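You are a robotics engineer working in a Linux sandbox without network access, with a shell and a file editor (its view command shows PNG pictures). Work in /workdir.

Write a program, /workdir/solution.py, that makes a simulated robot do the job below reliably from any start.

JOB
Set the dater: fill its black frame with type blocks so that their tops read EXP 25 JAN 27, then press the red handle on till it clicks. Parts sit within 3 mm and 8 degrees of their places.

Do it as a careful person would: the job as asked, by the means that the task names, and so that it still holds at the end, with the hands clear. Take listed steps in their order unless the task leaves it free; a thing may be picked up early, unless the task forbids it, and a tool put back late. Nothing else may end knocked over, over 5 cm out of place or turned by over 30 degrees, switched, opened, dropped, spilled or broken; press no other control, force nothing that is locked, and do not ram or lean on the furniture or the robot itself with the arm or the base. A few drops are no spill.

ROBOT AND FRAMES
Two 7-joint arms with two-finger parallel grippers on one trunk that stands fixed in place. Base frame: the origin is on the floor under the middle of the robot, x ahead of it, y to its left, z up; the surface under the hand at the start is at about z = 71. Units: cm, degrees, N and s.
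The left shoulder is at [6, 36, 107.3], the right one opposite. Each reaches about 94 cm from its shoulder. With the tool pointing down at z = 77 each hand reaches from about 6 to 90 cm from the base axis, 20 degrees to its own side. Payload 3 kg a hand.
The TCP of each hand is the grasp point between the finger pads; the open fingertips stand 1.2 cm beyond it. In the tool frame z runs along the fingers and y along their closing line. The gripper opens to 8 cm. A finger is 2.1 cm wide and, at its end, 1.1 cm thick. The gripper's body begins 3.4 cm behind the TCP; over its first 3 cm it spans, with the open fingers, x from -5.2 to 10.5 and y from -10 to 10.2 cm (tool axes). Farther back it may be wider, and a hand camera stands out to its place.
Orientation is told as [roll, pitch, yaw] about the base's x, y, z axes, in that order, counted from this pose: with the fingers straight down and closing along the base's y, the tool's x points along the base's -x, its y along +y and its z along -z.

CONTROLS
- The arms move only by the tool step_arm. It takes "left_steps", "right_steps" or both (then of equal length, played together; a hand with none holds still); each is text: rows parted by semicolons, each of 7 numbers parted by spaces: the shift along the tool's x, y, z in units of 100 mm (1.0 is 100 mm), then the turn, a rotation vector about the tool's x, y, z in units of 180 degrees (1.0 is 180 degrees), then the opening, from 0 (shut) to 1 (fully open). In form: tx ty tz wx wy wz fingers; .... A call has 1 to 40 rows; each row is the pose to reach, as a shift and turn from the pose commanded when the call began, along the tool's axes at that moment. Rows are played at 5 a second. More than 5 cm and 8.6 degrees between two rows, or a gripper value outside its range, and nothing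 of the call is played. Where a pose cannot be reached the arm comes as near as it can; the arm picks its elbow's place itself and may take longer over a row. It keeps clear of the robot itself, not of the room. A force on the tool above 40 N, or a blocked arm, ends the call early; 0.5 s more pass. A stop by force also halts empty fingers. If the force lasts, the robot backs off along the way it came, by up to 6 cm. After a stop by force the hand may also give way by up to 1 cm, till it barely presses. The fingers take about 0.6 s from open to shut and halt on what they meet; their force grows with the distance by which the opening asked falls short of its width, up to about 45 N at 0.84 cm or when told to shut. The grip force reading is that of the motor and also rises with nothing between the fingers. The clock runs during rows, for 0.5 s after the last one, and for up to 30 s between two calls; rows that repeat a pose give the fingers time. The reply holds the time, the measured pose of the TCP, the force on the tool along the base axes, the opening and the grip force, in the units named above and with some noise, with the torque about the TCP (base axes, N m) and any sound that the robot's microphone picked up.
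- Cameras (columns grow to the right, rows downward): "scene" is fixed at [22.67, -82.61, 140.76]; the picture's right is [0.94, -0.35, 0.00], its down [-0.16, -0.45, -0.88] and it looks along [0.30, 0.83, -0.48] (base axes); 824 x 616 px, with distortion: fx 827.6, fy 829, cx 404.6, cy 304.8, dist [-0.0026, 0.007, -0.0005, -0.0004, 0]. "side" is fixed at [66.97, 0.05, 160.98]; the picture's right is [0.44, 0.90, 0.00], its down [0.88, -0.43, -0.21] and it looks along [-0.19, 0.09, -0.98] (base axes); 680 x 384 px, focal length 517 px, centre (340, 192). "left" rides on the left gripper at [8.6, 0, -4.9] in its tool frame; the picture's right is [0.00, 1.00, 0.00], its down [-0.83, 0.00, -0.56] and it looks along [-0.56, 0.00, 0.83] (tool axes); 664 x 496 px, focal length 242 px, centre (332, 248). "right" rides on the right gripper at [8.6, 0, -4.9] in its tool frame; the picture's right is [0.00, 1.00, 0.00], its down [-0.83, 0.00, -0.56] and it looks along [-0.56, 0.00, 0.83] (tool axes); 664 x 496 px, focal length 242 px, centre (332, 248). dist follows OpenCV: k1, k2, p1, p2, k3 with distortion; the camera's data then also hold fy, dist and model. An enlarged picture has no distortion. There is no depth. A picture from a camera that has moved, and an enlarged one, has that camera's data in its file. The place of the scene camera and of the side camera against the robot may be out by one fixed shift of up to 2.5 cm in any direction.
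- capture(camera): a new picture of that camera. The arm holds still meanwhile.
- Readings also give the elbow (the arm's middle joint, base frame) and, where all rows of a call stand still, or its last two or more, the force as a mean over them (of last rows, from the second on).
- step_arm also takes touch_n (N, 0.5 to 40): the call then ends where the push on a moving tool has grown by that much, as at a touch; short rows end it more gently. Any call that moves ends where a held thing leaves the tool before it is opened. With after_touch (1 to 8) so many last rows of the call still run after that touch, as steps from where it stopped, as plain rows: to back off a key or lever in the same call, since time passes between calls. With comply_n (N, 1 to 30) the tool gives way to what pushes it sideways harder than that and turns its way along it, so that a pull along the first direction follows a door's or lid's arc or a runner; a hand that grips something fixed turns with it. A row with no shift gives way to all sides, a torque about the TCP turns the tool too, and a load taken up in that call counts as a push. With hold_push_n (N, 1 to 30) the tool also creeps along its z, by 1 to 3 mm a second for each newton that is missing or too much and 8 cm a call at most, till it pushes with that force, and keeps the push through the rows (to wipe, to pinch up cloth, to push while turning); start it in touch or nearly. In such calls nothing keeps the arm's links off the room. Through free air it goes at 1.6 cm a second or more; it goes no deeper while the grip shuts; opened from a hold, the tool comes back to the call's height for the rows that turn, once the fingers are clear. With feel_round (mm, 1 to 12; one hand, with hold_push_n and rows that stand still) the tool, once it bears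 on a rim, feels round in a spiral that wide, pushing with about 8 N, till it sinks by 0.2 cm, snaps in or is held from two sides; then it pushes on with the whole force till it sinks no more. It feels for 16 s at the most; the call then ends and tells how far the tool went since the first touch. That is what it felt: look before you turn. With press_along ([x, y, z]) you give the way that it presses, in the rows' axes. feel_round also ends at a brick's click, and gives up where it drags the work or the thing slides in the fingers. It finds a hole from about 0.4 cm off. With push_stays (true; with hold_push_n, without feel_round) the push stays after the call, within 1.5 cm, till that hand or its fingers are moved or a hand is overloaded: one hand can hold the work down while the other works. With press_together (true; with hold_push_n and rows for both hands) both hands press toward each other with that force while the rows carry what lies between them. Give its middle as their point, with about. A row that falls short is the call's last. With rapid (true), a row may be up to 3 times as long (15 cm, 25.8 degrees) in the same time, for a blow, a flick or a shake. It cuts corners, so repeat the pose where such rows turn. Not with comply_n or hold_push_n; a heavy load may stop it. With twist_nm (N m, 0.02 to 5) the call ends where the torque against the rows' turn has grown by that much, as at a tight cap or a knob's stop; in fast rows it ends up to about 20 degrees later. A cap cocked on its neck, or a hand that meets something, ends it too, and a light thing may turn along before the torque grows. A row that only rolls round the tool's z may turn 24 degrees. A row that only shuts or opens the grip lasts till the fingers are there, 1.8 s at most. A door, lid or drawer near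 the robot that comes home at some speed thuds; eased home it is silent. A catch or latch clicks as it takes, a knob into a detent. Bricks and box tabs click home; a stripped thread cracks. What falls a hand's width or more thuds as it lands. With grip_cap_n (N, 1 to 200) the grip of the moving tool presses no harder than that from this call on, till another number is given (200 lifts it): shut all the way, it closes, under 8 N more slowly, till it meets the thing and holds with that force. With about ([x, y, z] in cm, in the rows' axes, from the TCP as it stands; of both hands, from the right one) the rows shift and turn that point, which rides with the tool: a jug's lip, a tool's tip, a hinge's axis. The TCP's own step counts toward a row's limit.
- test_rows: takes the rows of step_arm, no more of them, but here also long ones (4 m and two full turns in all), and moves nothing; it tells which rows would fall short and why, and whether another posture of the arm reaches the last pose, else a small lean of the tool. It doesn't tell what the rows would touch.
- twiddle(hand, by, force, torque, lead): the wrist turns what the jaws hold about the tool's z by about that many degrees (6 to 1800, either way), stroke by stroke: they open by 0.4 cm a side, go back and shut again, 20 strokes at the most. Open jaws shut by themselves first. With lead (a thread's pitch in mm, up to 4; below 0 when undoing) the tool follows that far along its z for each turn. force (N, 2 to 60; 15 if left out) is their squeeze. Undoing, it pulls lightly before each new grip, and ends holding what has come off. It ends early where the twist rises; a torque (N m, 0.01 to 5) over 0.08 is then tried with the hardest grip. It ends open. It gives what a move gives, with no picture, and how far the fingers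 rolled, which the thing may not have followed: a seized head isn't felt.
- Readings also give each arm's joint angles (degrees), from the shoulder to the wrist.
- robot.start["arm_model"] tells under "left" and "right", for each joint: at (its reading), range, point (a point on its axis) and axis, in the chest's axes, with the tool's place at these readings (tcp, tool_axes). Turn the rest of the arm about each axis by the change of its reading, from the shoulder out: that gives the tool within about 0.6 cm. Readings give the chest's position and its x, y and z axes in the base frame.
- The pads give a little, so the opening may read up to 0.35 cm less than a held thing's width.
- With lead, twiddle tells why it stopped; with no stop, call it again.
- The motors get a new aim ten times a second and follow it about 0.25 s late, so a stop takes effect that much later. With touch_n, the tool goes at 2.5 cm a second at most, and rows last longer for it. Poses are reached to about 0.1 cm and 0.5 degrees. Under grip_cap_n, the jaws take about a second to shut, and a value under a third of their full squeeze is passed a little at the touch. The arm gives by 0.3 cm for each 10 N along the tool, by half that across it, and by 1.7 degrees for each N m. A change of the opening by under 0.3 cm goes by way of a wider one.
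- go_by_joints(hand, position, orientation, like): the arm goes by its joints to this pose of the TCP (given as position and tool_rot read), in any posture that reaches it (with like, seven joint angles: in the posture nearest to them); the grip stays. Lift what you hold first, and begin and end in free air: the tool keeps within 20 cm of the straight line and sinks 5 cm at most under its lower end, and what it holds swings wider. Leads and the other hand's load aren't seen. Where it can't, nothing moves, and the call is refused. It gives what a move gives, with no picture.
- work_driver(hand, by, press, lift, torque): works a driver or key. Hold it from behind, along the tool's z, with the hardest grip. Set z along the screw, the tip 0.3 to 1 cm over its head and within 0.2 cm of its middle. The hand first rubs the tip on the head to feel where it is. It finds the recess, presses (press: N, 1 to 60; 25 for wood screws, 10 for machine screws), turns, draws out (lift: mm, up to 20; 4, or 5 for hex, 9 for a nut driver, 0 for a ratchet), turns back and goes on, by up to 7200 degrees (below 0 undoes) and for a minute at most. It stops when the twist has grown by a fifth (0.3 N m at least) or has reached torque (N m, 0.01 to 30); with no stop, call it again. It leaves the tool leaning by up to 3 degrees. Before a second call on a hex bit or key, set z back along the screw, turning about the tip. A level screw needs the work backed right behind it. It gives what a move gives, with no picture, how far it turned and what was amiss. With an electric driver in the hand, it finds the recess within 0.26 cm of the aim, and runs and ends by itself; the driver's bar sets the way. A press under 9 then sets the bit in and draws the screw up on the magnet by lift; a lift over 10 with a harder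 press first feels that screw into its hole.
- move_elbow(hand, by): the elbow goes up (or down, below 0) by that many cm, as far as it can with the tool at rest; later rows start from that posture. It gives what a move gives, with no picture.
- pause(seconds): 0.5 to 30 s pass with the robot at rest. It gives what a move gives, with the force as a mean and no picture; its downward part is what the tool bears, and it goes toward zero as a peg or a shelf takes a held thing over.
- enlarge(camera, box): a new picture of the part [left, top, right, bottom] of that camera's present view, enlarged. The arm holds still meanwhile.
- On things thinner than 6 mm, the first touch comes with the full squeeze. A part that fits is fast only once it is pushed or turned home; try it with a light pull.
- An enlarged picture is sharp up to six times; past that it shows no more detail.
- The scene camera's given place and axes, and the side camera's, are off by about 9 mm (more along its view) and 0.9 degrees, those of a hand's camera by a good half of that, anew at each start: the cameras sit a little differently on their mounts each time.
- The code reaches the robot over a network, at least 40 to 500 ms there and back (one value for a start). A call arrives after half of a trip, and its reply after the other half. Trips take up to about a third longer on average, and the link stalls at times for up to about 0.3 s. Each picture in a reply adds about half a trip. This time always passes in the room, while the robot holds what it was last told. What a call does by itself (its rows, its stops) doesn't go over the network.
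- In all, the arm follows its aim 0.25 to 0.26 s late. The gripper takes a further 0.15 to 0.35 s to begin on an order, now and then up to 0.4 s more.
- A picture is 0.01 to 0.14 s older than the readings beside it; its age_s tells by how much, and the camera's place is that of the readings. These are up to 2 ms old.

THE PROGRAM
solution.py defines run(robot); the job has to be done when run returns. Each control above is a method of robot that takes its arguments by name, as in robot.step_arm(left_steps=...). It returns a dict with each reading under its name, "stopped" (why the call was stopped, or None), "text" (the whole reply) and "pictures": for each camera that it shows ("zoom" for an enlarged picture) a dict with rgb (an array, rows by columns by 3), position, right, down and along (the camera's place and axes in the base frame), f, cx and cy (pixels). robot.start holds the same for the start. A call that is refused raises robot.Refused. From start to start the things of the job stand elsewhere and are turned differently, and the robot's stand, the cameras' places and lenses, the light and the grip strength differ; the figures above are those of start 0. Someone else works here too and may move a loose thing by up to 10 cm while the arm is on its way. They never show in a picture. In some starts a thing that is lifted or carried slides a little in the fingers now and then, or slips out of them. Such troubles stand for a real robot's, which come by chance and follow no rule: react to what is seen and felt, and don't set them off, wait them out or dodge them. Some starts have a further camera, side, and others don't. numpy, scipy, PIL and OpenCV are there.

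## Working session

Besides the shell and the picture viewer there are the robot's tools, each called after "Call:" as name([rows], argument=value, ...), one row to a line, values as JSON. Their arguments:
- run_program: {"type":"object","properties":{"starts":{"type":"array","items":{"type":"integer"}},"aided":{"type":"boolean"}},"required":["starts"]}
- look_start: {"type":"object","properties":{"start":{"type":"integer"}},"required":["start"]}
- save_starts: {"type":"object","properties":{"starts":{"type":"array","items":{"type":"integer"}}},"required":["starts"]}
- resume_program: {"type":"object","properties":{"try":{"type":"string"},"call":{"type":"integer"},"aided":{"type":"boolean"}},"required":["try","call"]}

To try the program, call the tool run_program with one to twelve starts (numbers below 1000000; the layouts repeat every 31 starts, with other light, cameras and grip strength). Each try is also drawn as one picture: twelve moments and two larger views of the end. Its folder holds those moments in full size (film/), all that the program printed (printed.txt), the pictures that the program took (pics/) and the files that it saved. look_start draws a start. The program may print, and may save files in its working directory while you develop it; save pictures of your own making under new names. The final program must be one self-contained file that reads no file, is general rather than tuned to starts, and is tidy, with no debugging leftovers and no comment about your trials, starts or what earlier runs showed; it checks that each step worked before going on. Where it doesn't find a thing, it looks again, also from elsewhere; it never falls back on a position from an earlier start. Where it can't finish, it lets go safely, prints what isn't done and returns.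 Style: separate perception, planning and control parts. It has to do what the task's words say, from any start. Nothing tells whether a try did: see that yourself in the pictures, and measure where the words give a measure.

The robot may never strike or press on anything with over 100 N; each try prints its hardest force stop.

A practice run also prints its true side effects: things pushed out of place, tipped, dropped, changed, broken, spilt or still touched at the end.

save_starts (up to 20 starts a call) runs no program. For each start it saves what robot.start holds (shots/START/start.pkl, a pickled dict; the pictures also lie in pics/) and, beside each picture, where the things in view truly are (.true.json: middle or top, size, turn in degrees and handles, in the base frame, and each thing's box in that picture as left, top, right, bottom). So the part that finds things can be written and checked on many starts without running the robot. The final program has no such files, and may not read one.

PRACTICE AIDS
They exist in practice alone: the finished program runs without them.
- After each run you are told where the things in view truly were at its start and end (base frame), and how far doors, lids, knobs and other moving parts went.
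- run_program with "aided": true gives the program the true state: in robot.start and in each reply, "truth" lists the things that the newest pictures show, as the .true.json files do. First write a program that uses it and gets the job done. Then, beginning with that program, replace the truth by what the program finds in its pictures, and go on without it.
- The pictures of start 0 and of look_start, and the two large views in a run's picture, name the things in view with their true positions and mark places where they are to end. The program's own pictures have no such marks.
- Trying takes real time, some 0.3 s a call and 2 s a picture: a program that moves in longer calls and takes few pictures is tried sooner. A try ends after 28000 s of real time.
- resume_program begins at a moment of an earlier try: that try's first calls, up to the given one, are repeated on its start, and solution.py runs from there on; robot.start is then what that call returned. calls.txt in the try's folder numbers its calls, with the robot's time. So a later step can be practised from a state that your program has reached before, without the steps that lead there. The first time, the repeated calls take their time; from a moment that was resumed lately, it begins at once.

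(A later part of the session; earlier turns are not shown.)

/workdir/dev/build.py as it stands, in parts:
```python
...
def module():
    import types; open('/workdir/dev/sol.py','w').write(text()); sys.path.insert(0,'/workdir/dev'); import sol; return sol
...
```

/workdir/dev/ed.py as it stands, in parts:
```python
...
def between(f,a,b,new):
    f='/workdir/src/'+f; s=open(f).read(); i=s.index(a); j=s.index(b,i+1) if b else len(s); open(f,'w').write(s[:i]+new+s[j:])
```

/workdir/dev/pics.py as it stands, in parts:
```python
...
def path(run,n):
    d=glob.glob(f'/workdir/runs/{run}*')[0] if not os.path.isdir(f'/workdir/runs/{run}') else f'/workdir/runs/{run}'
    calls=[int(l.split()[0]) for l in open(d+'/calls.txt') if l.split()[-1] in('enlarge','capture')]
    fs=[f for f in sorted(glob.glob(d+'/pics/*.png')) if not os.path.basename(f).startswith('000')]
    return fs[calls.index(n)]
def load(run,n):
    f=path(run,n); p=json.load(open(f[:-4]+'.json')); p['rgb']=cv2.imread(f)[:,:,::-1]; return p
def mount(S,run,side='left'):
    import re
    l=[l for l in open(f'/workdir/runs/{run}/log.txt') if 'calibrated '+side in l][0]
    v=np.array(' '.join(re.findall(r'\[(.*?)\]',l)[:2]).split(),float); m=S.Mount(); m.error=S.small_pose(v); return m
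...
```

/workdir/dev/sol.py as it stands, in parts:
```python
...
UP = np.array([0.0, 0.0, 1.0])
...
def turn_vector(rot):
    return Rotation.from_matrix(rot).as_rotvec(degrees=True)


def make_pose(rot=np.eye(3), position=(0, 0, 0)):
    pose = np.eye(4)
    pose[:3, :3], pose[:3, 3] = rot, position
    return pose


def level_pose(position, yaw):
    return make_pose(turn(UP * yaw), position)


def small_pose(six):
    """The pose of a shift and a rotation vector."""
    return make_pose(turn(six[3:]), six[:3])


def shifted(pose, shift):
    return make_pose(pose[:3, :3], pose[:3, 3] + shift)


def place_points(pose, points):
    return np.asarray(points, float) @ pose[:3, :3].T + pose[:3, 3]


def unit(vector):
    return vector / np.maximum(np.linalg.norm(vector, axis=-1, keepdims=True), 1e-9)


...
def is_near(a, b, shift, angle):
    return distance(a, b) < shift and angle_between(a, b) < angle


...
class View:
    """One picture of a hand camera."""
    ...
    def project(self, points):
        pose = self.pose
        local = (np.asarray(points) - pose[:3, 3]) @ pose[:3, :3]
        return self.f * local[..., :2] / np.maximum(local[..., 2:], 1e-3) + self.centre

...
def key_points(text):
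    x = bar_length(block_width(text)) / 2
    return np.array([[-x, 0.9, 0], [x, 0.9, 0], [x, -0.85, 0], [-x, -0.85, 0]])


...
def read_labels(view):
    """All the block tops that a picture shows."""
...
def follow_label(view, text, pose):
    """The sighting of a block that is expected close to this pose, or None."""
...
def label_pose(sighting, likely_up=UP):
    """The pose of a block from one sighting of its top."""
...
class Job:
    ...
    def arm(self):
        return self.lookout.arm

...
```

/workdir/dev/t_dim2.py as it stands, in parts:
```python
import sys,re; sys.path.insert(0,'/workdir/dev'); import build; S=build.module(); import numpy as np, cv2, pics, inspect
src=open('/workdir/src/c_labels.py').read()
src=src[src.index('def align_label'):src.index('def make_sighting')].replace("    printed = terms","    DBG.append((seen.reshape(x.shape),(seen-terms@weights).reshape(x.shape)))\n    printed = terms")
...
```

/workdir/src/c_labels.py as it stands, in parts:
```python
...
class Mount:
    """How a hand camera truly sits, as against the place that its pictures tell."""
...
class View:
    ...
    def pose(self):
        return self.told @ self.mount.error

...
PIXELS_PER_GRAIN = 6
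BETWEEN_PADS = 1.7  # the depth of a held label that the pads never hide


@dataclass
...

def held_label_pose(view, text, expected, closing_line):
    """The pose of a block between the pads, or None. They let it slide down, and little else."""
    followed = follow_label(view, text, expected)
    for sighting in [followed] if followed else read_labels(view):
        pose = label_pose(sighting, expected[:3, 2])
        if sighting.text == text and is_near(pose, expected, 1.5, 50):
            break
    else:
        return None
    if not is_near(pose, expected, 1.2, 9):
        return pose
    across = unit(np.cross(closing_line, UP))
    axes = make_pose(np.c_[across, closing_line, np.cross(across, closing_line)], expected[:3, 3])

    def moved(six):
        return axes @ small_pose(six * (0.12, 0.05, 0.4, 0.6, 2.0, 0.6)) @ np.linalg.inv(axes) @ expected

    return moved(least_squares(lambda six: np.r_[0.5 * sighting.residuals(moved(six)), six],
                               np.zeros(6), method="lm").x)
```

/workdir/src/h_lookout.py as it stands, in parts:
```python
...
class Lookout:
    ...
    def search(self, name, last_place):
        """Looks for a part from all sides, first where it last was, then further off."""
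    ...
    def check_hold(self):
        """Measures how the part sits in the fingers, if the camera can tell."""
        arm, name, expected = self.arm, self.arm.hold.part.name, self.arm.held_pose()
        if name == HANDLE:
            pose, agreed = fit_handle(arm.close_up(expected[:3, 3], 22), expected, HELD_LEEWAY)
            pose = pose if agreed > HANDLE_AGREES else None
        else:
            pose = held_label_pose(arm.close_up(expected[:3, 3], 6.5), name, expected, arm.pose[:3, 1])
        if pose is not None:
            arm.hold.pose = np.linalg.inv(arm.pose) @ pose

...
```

```bash
cd /workdir && cat dev/t_hold.py dev/t_plan.py; grep -n "hold#328\|hold#160\|hold#97" -B6 -A6 runs/021_start3/log.txt runs/021_start6/log.txt runs/021_start14/log.txt | cut -c1-230 | grep -v "^--" | head -60; df -h /workdir | tail -1
```

```text
import sys,pickle,time,re,glob; sys.path.insert(0,'/workdir/dev'); import build; S=build.module(); import numpy as np, cv2, pics
np.set_printoptions(precision=2,suppress=True)
for run in sys.argv[1:]:
  name=None; txt=open(f'/workdir/runs/{run}/log.txt').read(); fr=float(re.search(r'frame \[\S+ \S+ (\S+)',txt)[1])
  for l in txt.split('\n'):
    if '==' in l: name=l.split()[2]
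    m=re.search(r'(hold|glance)#(\d+).*?\[([-\d.]+) ([-\d.]+) ([-\d.]+) \| ([-\d.]+) t.*err\[(.*?)\] yaw([-\d.]+)',l)
    if not m or name!='handle': continue
    v=S.View(pics.load(run,int(m[2])),pics.mount(S,run)); P=S.level_pose(np.array([float(m[i]) for i in (3,4,5)])-np.array(m[7].split(),float),float(m[6])-float(m[8]))
    t=time.time()
    if m[1]=='glance': T=S.find_handle(v,P[:3,3],3,(fr-S.FRAME_TOP+1.6,fr+S.SEATED_HANDLE)); a=S.fit_handle(v,T,S.LEVEL_LEEWAY)[1] if T is not None else 0
    else: T,a=S.fit_handle(v,S.shifted(P,np.array([.1,.05,.3]))@S.level_pose((0,0,0),4),S.HELD_LEEWAY)
    print(run,m[1],m[2],'old',m[7],'new',None if T is None else (T[:3,3]-P[:3,3],round(float(S.angle_between(S.same_way_round(T,P),P)),1)),'%.2f %.1fs'%(a,time.time()-t))
import sys,pickle,time; sys.path.insert(0,'/workdir/dev'); import build; S=build.module(); import numpy as np, cv2, layouts
np.set_printoptions(precision=1,suppress=True)
N={'exp':'EXP','two':'2','five':'5','jan':'JAN','seven':'7','one':'1','jun':'JUN','three':'3'}
L=S.Reach(np.array([6,36,107.3]),-45); R=S.Reach(np.array([6,-36,107.3]),45)
def scene(s):
    th=layouts.things(s); sc=S.Scene(); g=sc.floor_grid()
    f=[t for t in th if t['name']=='dater frame']; sc.frame=S.level_pose([*(f[0]['centre'][:2] if f else (62.6,21.6)),73.5],-135)
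    d=np.array(sc.frame[:2,3])-[69.6,21.6]; q=g[...,:2]-d
    def rect(c,size,yaw): return (np.abs((q-c)@S.turn(S.UP*yaw)[:2,:2])<np.array(size)/2).all(-1)
    e=(q-[41.8,1.0])@S.turn(S.UP*45)[:2,:2]; sc.bare=(e[...,0]>0)&(e[...,1]<0)
    for c,size,yaw in (((75,-19.8),(17.5,22.5),-135),((83.8,-8.1),(13,8),-47),((83.2,5.6),(13,2.2),45),((55.3,3.0),(22,11.5),45)): sc.bare&=~rect(c,size,yaw)
    for t in th:
        if 'block' in t['name']: sc.parts.append(S.Part(N[t['name'].split()[0]],S.level_pose(np.array(t['centre'])+[0,0,1.5],t['yaw'])))
        if t['name']=='dater handle': sc.parts.append(S.Part(S.HANDLE,S.level_pose([*t["centre"][:2],72.6],t["yaw"])))
    return sc
def say(p,part): return '%s%s%s %.1f/%d'%(part.name,'' if p.final else '*','' if p.reach is L else 'R',p.cost,S.lean_of(part.pose@p.grasp))
if __name__=='__main__':
  for s in map(int,sys.argv[1:]):
    sc=scene(s); out=[]; t0=time.time()
    for k in (1,2,4,5,0,3,None):
        c=[b for b in sc.parts if b.name==(S.HANDLE if k is None else S.POCKETS[k][0]) and not getattr(b,"seated",0)]
        if not c: continue
        b=c[0]
        for it in range(3):
            P=S.Planner(sc,b,sc.seat(k),L,R).transfers()
            if not P: out.append('%s NONE %s'%(b.name,b.pose[:2,3])); b.seated=True; break
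            out.append(say(P[0],b)); b.pose=P[0].goal
            if P[0].final: b.seated=True; break
    print(s,'%.0fs'%(time.time()-t0),' | '.join(out))
runs/021_start3/log.txt-72- 440.9   glance#293 5 MISSED [70.01 -5.50 71.67 | 19.9 t89.9] res 0 err[-0.07  0.01 -0.04] yaw44.8 tilt 90
runs/021_start3/log.txt-73- 449.4   glance#299 5 seen [70.03 -5.51 71.67 | 19.7 t90.0] res 35 err[-0.06  0.   -0.03] yaw-98.4 tilt 90
runs/021_start3/log.txt-74- 451.5   glance#302 5 seen [70.02 -5.51 71.69 | 19.7 t90.0] res 35 err[-0.07 -0.   -0.01] yaw-94.1 tilt 90
runs/021_start3/log.txt-75- 462.9   plan STOPOVER cost 20.0 fitter open 3.4 tool [70.77 -5.24 72.73 | 19.8 l35.0] grasp [ 1.05  0.   -0.8 ] goal [82.00 21.50 73.97 | 100.0 t0.0]
runs/021_start3/log.txt-76- 467.5   glance#315 5 seen [70.01 -5.53 71.66 | 19.6 t90.4] res 45 err[-0.08 -0.02 -0.03] yaw-174.4 tilt 90
runs/021_start3/log.txt-77- 477.1   grip 5 gap 2.10 at [70.80 -5.31 72.74 | 19.9 l35.3]
runs/021_start3/log.txt:78: 485.9   hold#328 moved [ 0.06  0.09 -0.09] [13.3 -9.8 12.2] [81.94 21.55 80.80 | 104.0 t20.3]  err[0.33 0.29 0.29] yaw5.4 tilt 1
runs/021_start3/log.txt-79- 494.6    #334 {'touch_n': 4.0} [81.53, 22.24, 75.29] [-0.4, -0.7, -0.4] 2.1 ['stopped in row 5 (left hand): the force on the tool changed by as much as was asked; the commanded pose now li']
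runs/021_start3/log.txt-80- 495.7    #336 {'touch_n': 4.0} [81.54, 22.29, 75.29] [0.0, -0.4, 0.2] 2.1 ['stopped in row 2 (left hand): the force on the tool changed by as much as was asked; the commanded pose now li']
runs/021_start3/log.txt-81- 495.7 !! Setback the place on the table is not free in put_down
runs/021_start3/log.txt-82- 497.2    #337 {'touch_n': 4.0} [81.58, 22.22, 75.3] [-0.8, -0.5, 2.0] 2.1 ['stopped in row 2 (left hand): the force on the tool changed by as much as was asked; the commanded pose now li']
runs/021_start3/log.txt-83- 505.8   glance#343 5 MISSED [81.95 21.36 76.39 | 104.0 t0.3] res 0 err[0.85 0.67 2.39] yaw3.0 tilt 0
runs/021_start3/log.txt-84- 510.5   glance#346 5 MISSED [81.95 21.36 76.39 | 104.0 t0.3] res 0 err[0.85 0.67 2.39] yaw3.0 tilt 0
runs/021_start6/log.txt-32- 190.9   glance#121 2 MISSED [65.51 12.33 71.70 | 179.7 t90.1] res 0 err[ 0.01 -0.07 -0.  ] yaw-116.7 tilt 90
runs/021_start6/log.txt-33- 196.2   glance#125 2 seen [65.43 12.35 71.68 | 179.7 t90.2] res 38 err[-0.07 -0.04 -0.01] yaw160.0 tilt 90
runs/021_start6/log.txt-34- 198.2   glance#128 2 seen [65.45 12.38 71.70 | 179.7 t90.2] res 39 err[-0.05 -0.01  0.  ] yaw172.5 tilt 90
runs/021_start6/log.txt-35- 217.1   plan STOPOVER cost 17.7 fitter open 3.4 tool [64.65 12.38 72.75 | 179.7 l35.2] grasp [ 1.05  0.   -0.8 ] goal [77.50 33.50 73.94 | 120.0 t0.0]
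runs/021_start6/log.txt-36- 228.4   glance#145 2 seen [65.43 12.35 71.69 | 179.6 t90.6] res 48 err[-0.07 -0.03  0.  ] yaw168.0 tilt 90
runs/021_start6/log.txt-37- 238.8   grip 2 gap 2.12 at [64.74 12.31 72.81 | 179.3 l35.5]
runs/021_start6/log.txt:38: 256.3   hold#160 moved [ 0.21  0.12 -0.25] [-14.5 -12.5 -14.4] [77.32 33.50 80.77 | 116.3 t23.4]  err[-0.77  0.04  0.39] yaw-5.8 tilt 1
runs/021_start6/log.txt-39- 265.4    #166 {'touch_n': 4.0} [77.41, 34.37, 75.84] [0.0, -0.4, 0.2] 2.12 ['stopped in row 5 (left hand): the force on the tool changed by as much as was asked; the commanded pose now li']
runs/021_start6/log.txt-40- 266.6    #168 {'touch_n': 4.0} [77.43, 34.39, 75.83] [0.1, 0.8, 1.1] 2.12 ['stopped in row 2 (left hand): the force on the tool changed by as much as was asked; the commanded pose now li']
runs/021_start6/log.txt-41- 266.6 !! Setback the place on the table is not free in put_down
runs/021_start6/log.txt-42- 268.0    #169 {'touch_n': 4.0} [77.42, 34.38, 75.83] [0.0, 0.5, 2.0] 2.12 ['stopped in row 2 (left hand): the force on the tool changed by as much as was asked; the commanded pose now li']
runs/021_start6/log.txt-43- 277.4   glance#175 2 seen [71.49 11.27 73.96 | 32.0 t0.8] res 50 err[-0.1  -0.01 -0.04] yaw0.0 tilt 0
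runs/021_start6/log.txt-44- 277.4   plan final cost 0.1 fitter open 3.4 tool [71.49 11.28 73.76 | 32.0 l0.8] grasp [ 0.   0.  -0.2] goal [64.43 23.43 74.53 | -135.0 t0.0]
runs/021_start14/log.txt-20-  95.5 !! search 2 near [61.91 11.49 80.4 ]
runs/021_start14/log.txt-21- 118.3    found#68 ['[54.02 -4.89 74.06 | -82.5 t1.8]', '[63.60 8.62 71.75 | -18.6 t90.5]']
runs/021_start14/log.txt-22- 122.9   glance#71 2 seen [63.65 8.62 71.69 | -18.5 t90.7] res 41 err[0.08 0.04 0.  ] yaw-175.2 tilt 90
runs/021_start14/log.txt-23- 151.6   plan STOPOVER cost 21.1 fitter open 3.4 tool [63.83 8.56 72.71 | -18.6 l30.7] grasp [ 1.02  0.   -0.2 ] goal [76.00 29.00 74.00 | 100.0 t0.0]
runs/021_start14/log.txt-24- 170.5   glance#84 2 seen [63.71 8.59 71.65 | -18.5 t90.7] res 44 err[ 0.13  0.01 -0.03] yaw170.4 tilt 90
runs/021_start14/log.txt-25- 183.4   grip 2 gap 2.09 at [63.91 8.51 72.83 | -18.5 l30.5]
runs/021_start14/log.txt:26: 194.6   hold#97 moved [ 0.11 -0.05 -0.12] [-4.8  9.  -7.9] [76.07 29.00 80.81 | 99.6 t12.8]  err[-0.13 -0.17  0.14] yaw1.3 tilt 0
runs/021_start14/log.txt-27- 205.5    #103 {'touch_n': 4.0} [75.9, 30.13, 73.98] [-0.4, 0.1, 0.6] 2.09 ['stopped in row 3 (left hand): the force on the tool changed by as much as was asked; the commanded pose now li']
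runs/021_start14/log.txt-28- 209.9   glance#106 2 MISSED [76.10 29.00 74.19 | 99.4 t0.1] res 0 err[-0.21 -0.4   0.19] yaw0.4 tilt 0
runs/021_start14/log.txt-29- 216.3   glance#110 2 seen [76.41 29.48 74.01 | 99.3 t0.6] res 42 err[0.1  0.09 0.01] yaw0.3 tilt 0
runs/021_start14/log.txt-30- 219.2   glance#113 2 seen [76.44 29.45 74.04 | 99.2 t0.6] res 44 err[0.13 0.06 0.04] yaw0.2 tilt 0
runs/021_start14/log.txt-31- 219.2   plan final cost 0.1 fitter open 3.4 tool [76.44 29.45 73.84 | -80.8 l0.6] grasp [ 0.   0.  -0.2] goal [64.58 23.49 74.59 | -135.0 t0.0]
runs/021_start14/log.txt-32- 225.6   glance#116 2 seen [76.46 29.43 73.95 | 99.1 t0.1] res 39 err[ 0.16  0.02 -0.05] yaw0.1 tilt 0
/dev/vda        252G  4.1G   78G   6% /
```

```bash
cd /workdir && cat > dev/t_head.py <<'EOF'
import sys,re; sys.path.insert(0,'/workdir/dev'); import build; S=build.module(); import numpy as np, cv2, pics
np.set_printoptions(precision=2,suppress=True)
ims=[]
for run,n,text,top,yaw in (('021_start3',328,'5',(81.94,21.55,80.80),100),('021_start6',160,'2',(77.32,33.5,80.77),120),('021_start14',97,'2',(76.07,29,80.81),99)):
    v=S.View(pics.load(run,n),pics.mount(S,run)); P=S.level_pose(top,yaw)
    f=S.follow_label(v,text,P)
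    print(run,'follow',f and (f.misfit,f.resolution), f and (np.linalg.inv(P)@S.label_pose(f))[:3,3], f and S.turn_vector((np.linalg.inv(P)@S.label_pose(f))[:3,:3]))
    im=np.uint8(v.rgb[...,::-1]).copy()
    if f: cv2.polylines(im,[np.int32(f.pixels)],True,(0,255,0),1); print('   sd',np.sqrt(np.diag(np.linalg.inv(f.weights.T@f.weights))))
    for s in S.read_labels(v):
        T=np.linalg.inv(P)@S.label_pose(s); print('   read',s.text,s.misfit,T[:3,3],S.turn_vector(T[:3,:3])); cv2.polylines(im,[np.int32(s.pixels)],True,(255,0,0),1)
    cv2.polylines(im,[np.int32(v.project(S.place_points(P,S.key_points(text))))],True,(0,0,255),1); ims.append(im)
cv2.imwrite('dev/t1.png',np.hstack(ims))
EOF
export OMP_NUM_THREADS=1 OPENBLAS_NUM_THREADS=1; python3 dev/t_head.py
```

```text
021_start3 follow (np.float64(0.11669251406211154), np.float64(96.34670214495169)) [ 0.01  0.   -0.  ] [-17.85  -9.6    3.92]
   sd [2.86 1.46 1.81 1.53 1.31 1.72 1.35 1.41]
021_start6 follow (np.float64(0.2222274285698179), np.float64(32.93061250846101)) [0.   0.01 0.16] [ 29.82 -24.56  -6.53]
   sd [3.89 2.22 5.79 3.96 2.42 3.23 1.59 1.79]
021_start14 follow (np.float64(0.08356402807212059), np.float64(100.84275046899965)) [ 0.    0.   -0.01] [8.85 9.19 0.59]
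   sd [1.36 0.98 1.44 0.97 0.86 1.1  0.86 0.96]
   read 2 0.12319518494999124 [-0.01  0.   -0.16] [0.35 1.19 0.83]
```

```bash
cd /workdir && cat > /tmp/e.py <<'EOF'
import sys; sys.path.insert(0,'/workdir/dev'); from ed import *
between('c_labels.py','\ndef held_label_pose',None,'''def held_label_pose(view, text, expected, tool):
    """The pose of a block between the pads, or None. They let it slide down or swivel."""
    closing, middle = tool[:3, 1], tool[:3, 3] + 0.3 * tool[:3, 2]
    across = unit(np.cross(closing, UP))
    axes = make_pose(np.c_[across, closing, np.cross(across, closing)], middle)

    def moved(six):
        return axes @ small_pose(six * PLAY_IN_PADS) @ np.linalg.inv(axes) @ expected

    def residuals(six, sighting):
        return np.r_[0.5 * sighting.residuals(moved(six)), 2 * np.arcsinh(six / 2)]

    followed = follow_label(view, text, expected)
    for sighting in [followed] if followed else read_labels(view):
        if sighting.text == text:
            fit = least_squares(residuals, np.zeros(6), method="lm", args=(sighting,))
            if fit.cost < 60 and is_near(moved(fit.x), expected, 2.0, 50):
                return moved(fit.x)
    return None
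''')
sub('c_labels.py','never hide\n','never hide\nPLAY_IN_PADS = (0.12, 0.05, 0.4, 0.6, 2.0, 0.6)  # across, along the closing line, down\n')
sub('h_lookout.py','name, expected, arm.pose[:3, 1])','name, expected, arm.pose)')
EOF
python3 /tmp/e.py && cat > dev/t_held.py <<'EOF'
import sys,re,glob; sys.path.insert(0,'/workdir/dev'); import build; S=build.module(); import numpy as np, cv2, pics, pickle
np.set_printoptions(precision=2,suppress=True)
_ls=S.least_squares; C=[]
def ls(*a,**k):
    r=_ls(*a,**k); C.append(r.cost); return r
S.least_squares=ls
cam=None; rng=np.random.default_rng(0)
for d in sorted(sum((glob.glob(f'/workdir/runs/{a}*') for a in sys.argv[1:]),[])):
  run=d.split('/')[-1]; name=None; side='left'
  p0=pickle.load(open('/workdir/shots/0/start.pkl','rb')); v0=S.View(p0['pictures']['left'],S.Mount()); cit=np.linalg.inv(S.make_pose(S.TOOL_DOWN,p0['left_position']))@v0.told
  for l in open(d+'/log.txt'):
    if '==' in l: name=l.split()[2]
    if ' plan ' in l: side='right' if 'HELPER' in l else 'left'
    m=re.search(r'hold#(\d+) moved \[(.*?)\] \[(.*?)\] \[([-\d.]+) ([-\d.]+) ([-\d.]+) \| ([-\d.]+) t([\d.]+).*err\[(.*?)\] yaw([-\d.]+) tilt (\d+)',l)
    if not m or name=='handle' or int(m[11])>3 or side!='left': continue
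    p=pics.load(run,int(m[1])); v=S.View(p,pics.mount(S,run))
    import json; f=sorted(glob.glob(d+'/pics/*left.json'))[1]; full=json.load(open(f))
    mv=np.array(m[2].split(),float); rv=np.array(m[3].split(),float); err=np.array(m[9].split(),float)
    top=np.array([float(m[i]) for i in (4,5,6)])
    if float(m[8])<3 and np.abs(mv).max()<.25 and rng.random()>.1: continue
    # tool from the camera place: the zoom looks elsewhere, so take the closing line from the picture's right
    P=S.level_pose(top,float(m[7])-float(m[10]))
    closing=S.unit(v.told[:3,0]*[1,1,0]); tool=S.make_pose(np.c_[np.cross(closing,-S.UP),closing,-S.UP],top-0.2*S.UP)
    E=S.shifted(P,S.UP*np.linalg.norm(mv)*(np.abs(mv).max()>.3)); C.clear()
    T=S.held_label_pose(v,name,E,tool)
    print(run,m[1],name,'old',mv,rv,'new',None if T is None else (T[:3,3]-P[:3,3],S.turn_vector(T[:3,:3]@P[:3,:3].T)),np.array(C))
EOF
export OMP_NUM_THREADS=1 OPENBLAS_NUM_THREADS=1; python3 dev/t_held.py 021 018 2>&1 | cut -c1-190
```

```text
018_start12 99 2 old [0.01 0.01 0.01] [-0.2 -0.  -0.1] new (array([ 0.,  0., -0.]), array([0.04, 0.05, 0.24])) [0.4]
018_start12 120 5 old [-0.01 -0.06  0.04] [-0.2  0.4 -0.1] new (array([ 0.01, -0.  , -0.01]), array([-0.03,  0.26,  0.12])) [0.48]
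018_start12 268 JAN old [ 0.02  0.07 -0.01] [ 0.1 -0.8 -0.1] new (array([0.01, 0.01, 0.01]), array([-0.44,  0.88,  0.01])) [0.36]
018_start12 300 JAN old [0.03 0.01 0.01] [0. 0. 0.] new (array([-0.  , -0.01,  0.  ]), array([ 0.04, -0.03, -0.23])) [0.46]
018_start13 142 2 old [ 0.02 -0.03  0.33] [0.1 0.5 0.1] new (array([ 0., -0., -0.]), array([ 0.41, -0.41, -0.04])) [0.82]
018_start13 175 7 old [0.01 0.02 0.01] [ 0.3 -0.1  0.1] new (array([ 0., -0., -0.]), array([0.12, 0.27, 0.02])) [0.24]
018_start15 222 JAN old [0.01 0.   0.01] [-0.   0.1 -0.1] new (array([0.01, 0.  , 0.  ]), array([ 0.11, -0.05, -0.03])) [0.17]
018_start17 116 2 old [-0.07 -0.03 -0.14] [ 0.7  0.6 -0.3] new (array([-0.01, -0.01, -0.  ]), array([0.77, 0.15, 0.2 ])) [1.12]
018_start18 116 2 old [-0.03 -0.   -0.  ] [-0.1  0.4  0. ] new (array([-0.01,  0.  , -0.  ]), array([ 0.07, -0.12, -0.01])) [0.11]
018_start18 151 7 old [-0.08  0.    0.03] [-0.  -0.5 -0.1] new (array([ 0.02,  0.03, -0.02]), array([ 0.48, -0.35,  0.03])) [0.6]
018_start21 66 2 old [ 0.    0.02 -0.05] [-0.2  0.3  0.1] new (array([ 0.  , -0.  ,  0.01]), array([0.4 , 0.08, 0.13])) [0.29]
018_start22 117 2 old [ 0.14  0.01 -0.03] [ 0.3  0.2 -0.2] new (array([0.03, 0.03, 0.03]), array([0.14, 0.  , 0.04])) [0.11]
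018_start22 152 7 old [-0.05 -0.01  0.03] [ 0.1 -0.6 -0.1] new (array([ 0.02,  0.02, -0.01]), array([ 0.56, -0.65,  0.15])) [0.69]
018_start22 185 EXP old [-0.01 -0.02  0.03] [ 0.1 -0.1 -0. ] new (array([-0.01, -0.  ,  0.  ]), array([-0.06,  0.07, -0.24])) [0.3]
018_start3 64 2 old [-0.    0.    0.01] [-0.2 -0.2 -0.1] new (array([-0.  , -0.  , -0.01]), array([-0.06,  0.04,  0.57])) [1.24]
018_start3 98 5 old [-0.   -0.    0.02] [-0.2 -0.2  0. ] new (array([-0.  , -0.01, -0.01]), array([-0.16,  0.06,  0.04])) [0.17]
021_start14 97 2 old [ 0.11 -0.05 -0.12] [-4.8  9.  -7.9] new (array([-0.01, -0.01, -0.13]), array([-0.59, -0.06,  1.11])) [3.48]
021_start17 418 2 old [-0.03 -0.08 -0.15] [-0.   0.2  0. ] new (array([-0.  ,  0.01,  0.01]), array([ 0.14, -0.02, -0.15])) [0.38]
021_start17 472 2 old [0.03 0.03 0.  ] [-0.1  0.1  0.1] new (array([0.01, 0.01, 0.  ]), array([-0.05, -0.12, -0.05])) [0.22]
021_start17 498 7 old [ 0.05 -0.02  0.03] [ 0. -0. -0.] new (array([-0.01, -0.02,  0.01]), array([-0.17,  0.06,  0.09])) [0.1]
021_start3 328 5 old [ 0.06  0.09 -0.09] [13.3 -9.8 12.2] new (array([ 0.01, -0.02, -0.33]), array([-0.29, -0.01,  1.33])) [6.9]
021_start3 366 5 old [0.14 0.01 0.07] [ 0.7 -0.4 -0.5] new (array([-0.01, -0.02,  0.01]), array([-0.67, -0.79,  0.47])) [1.89]
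021_start6 160 2 old [ 0.21  0.12 -0.25] [-14.5 -12.5 -14.4] new None []
```

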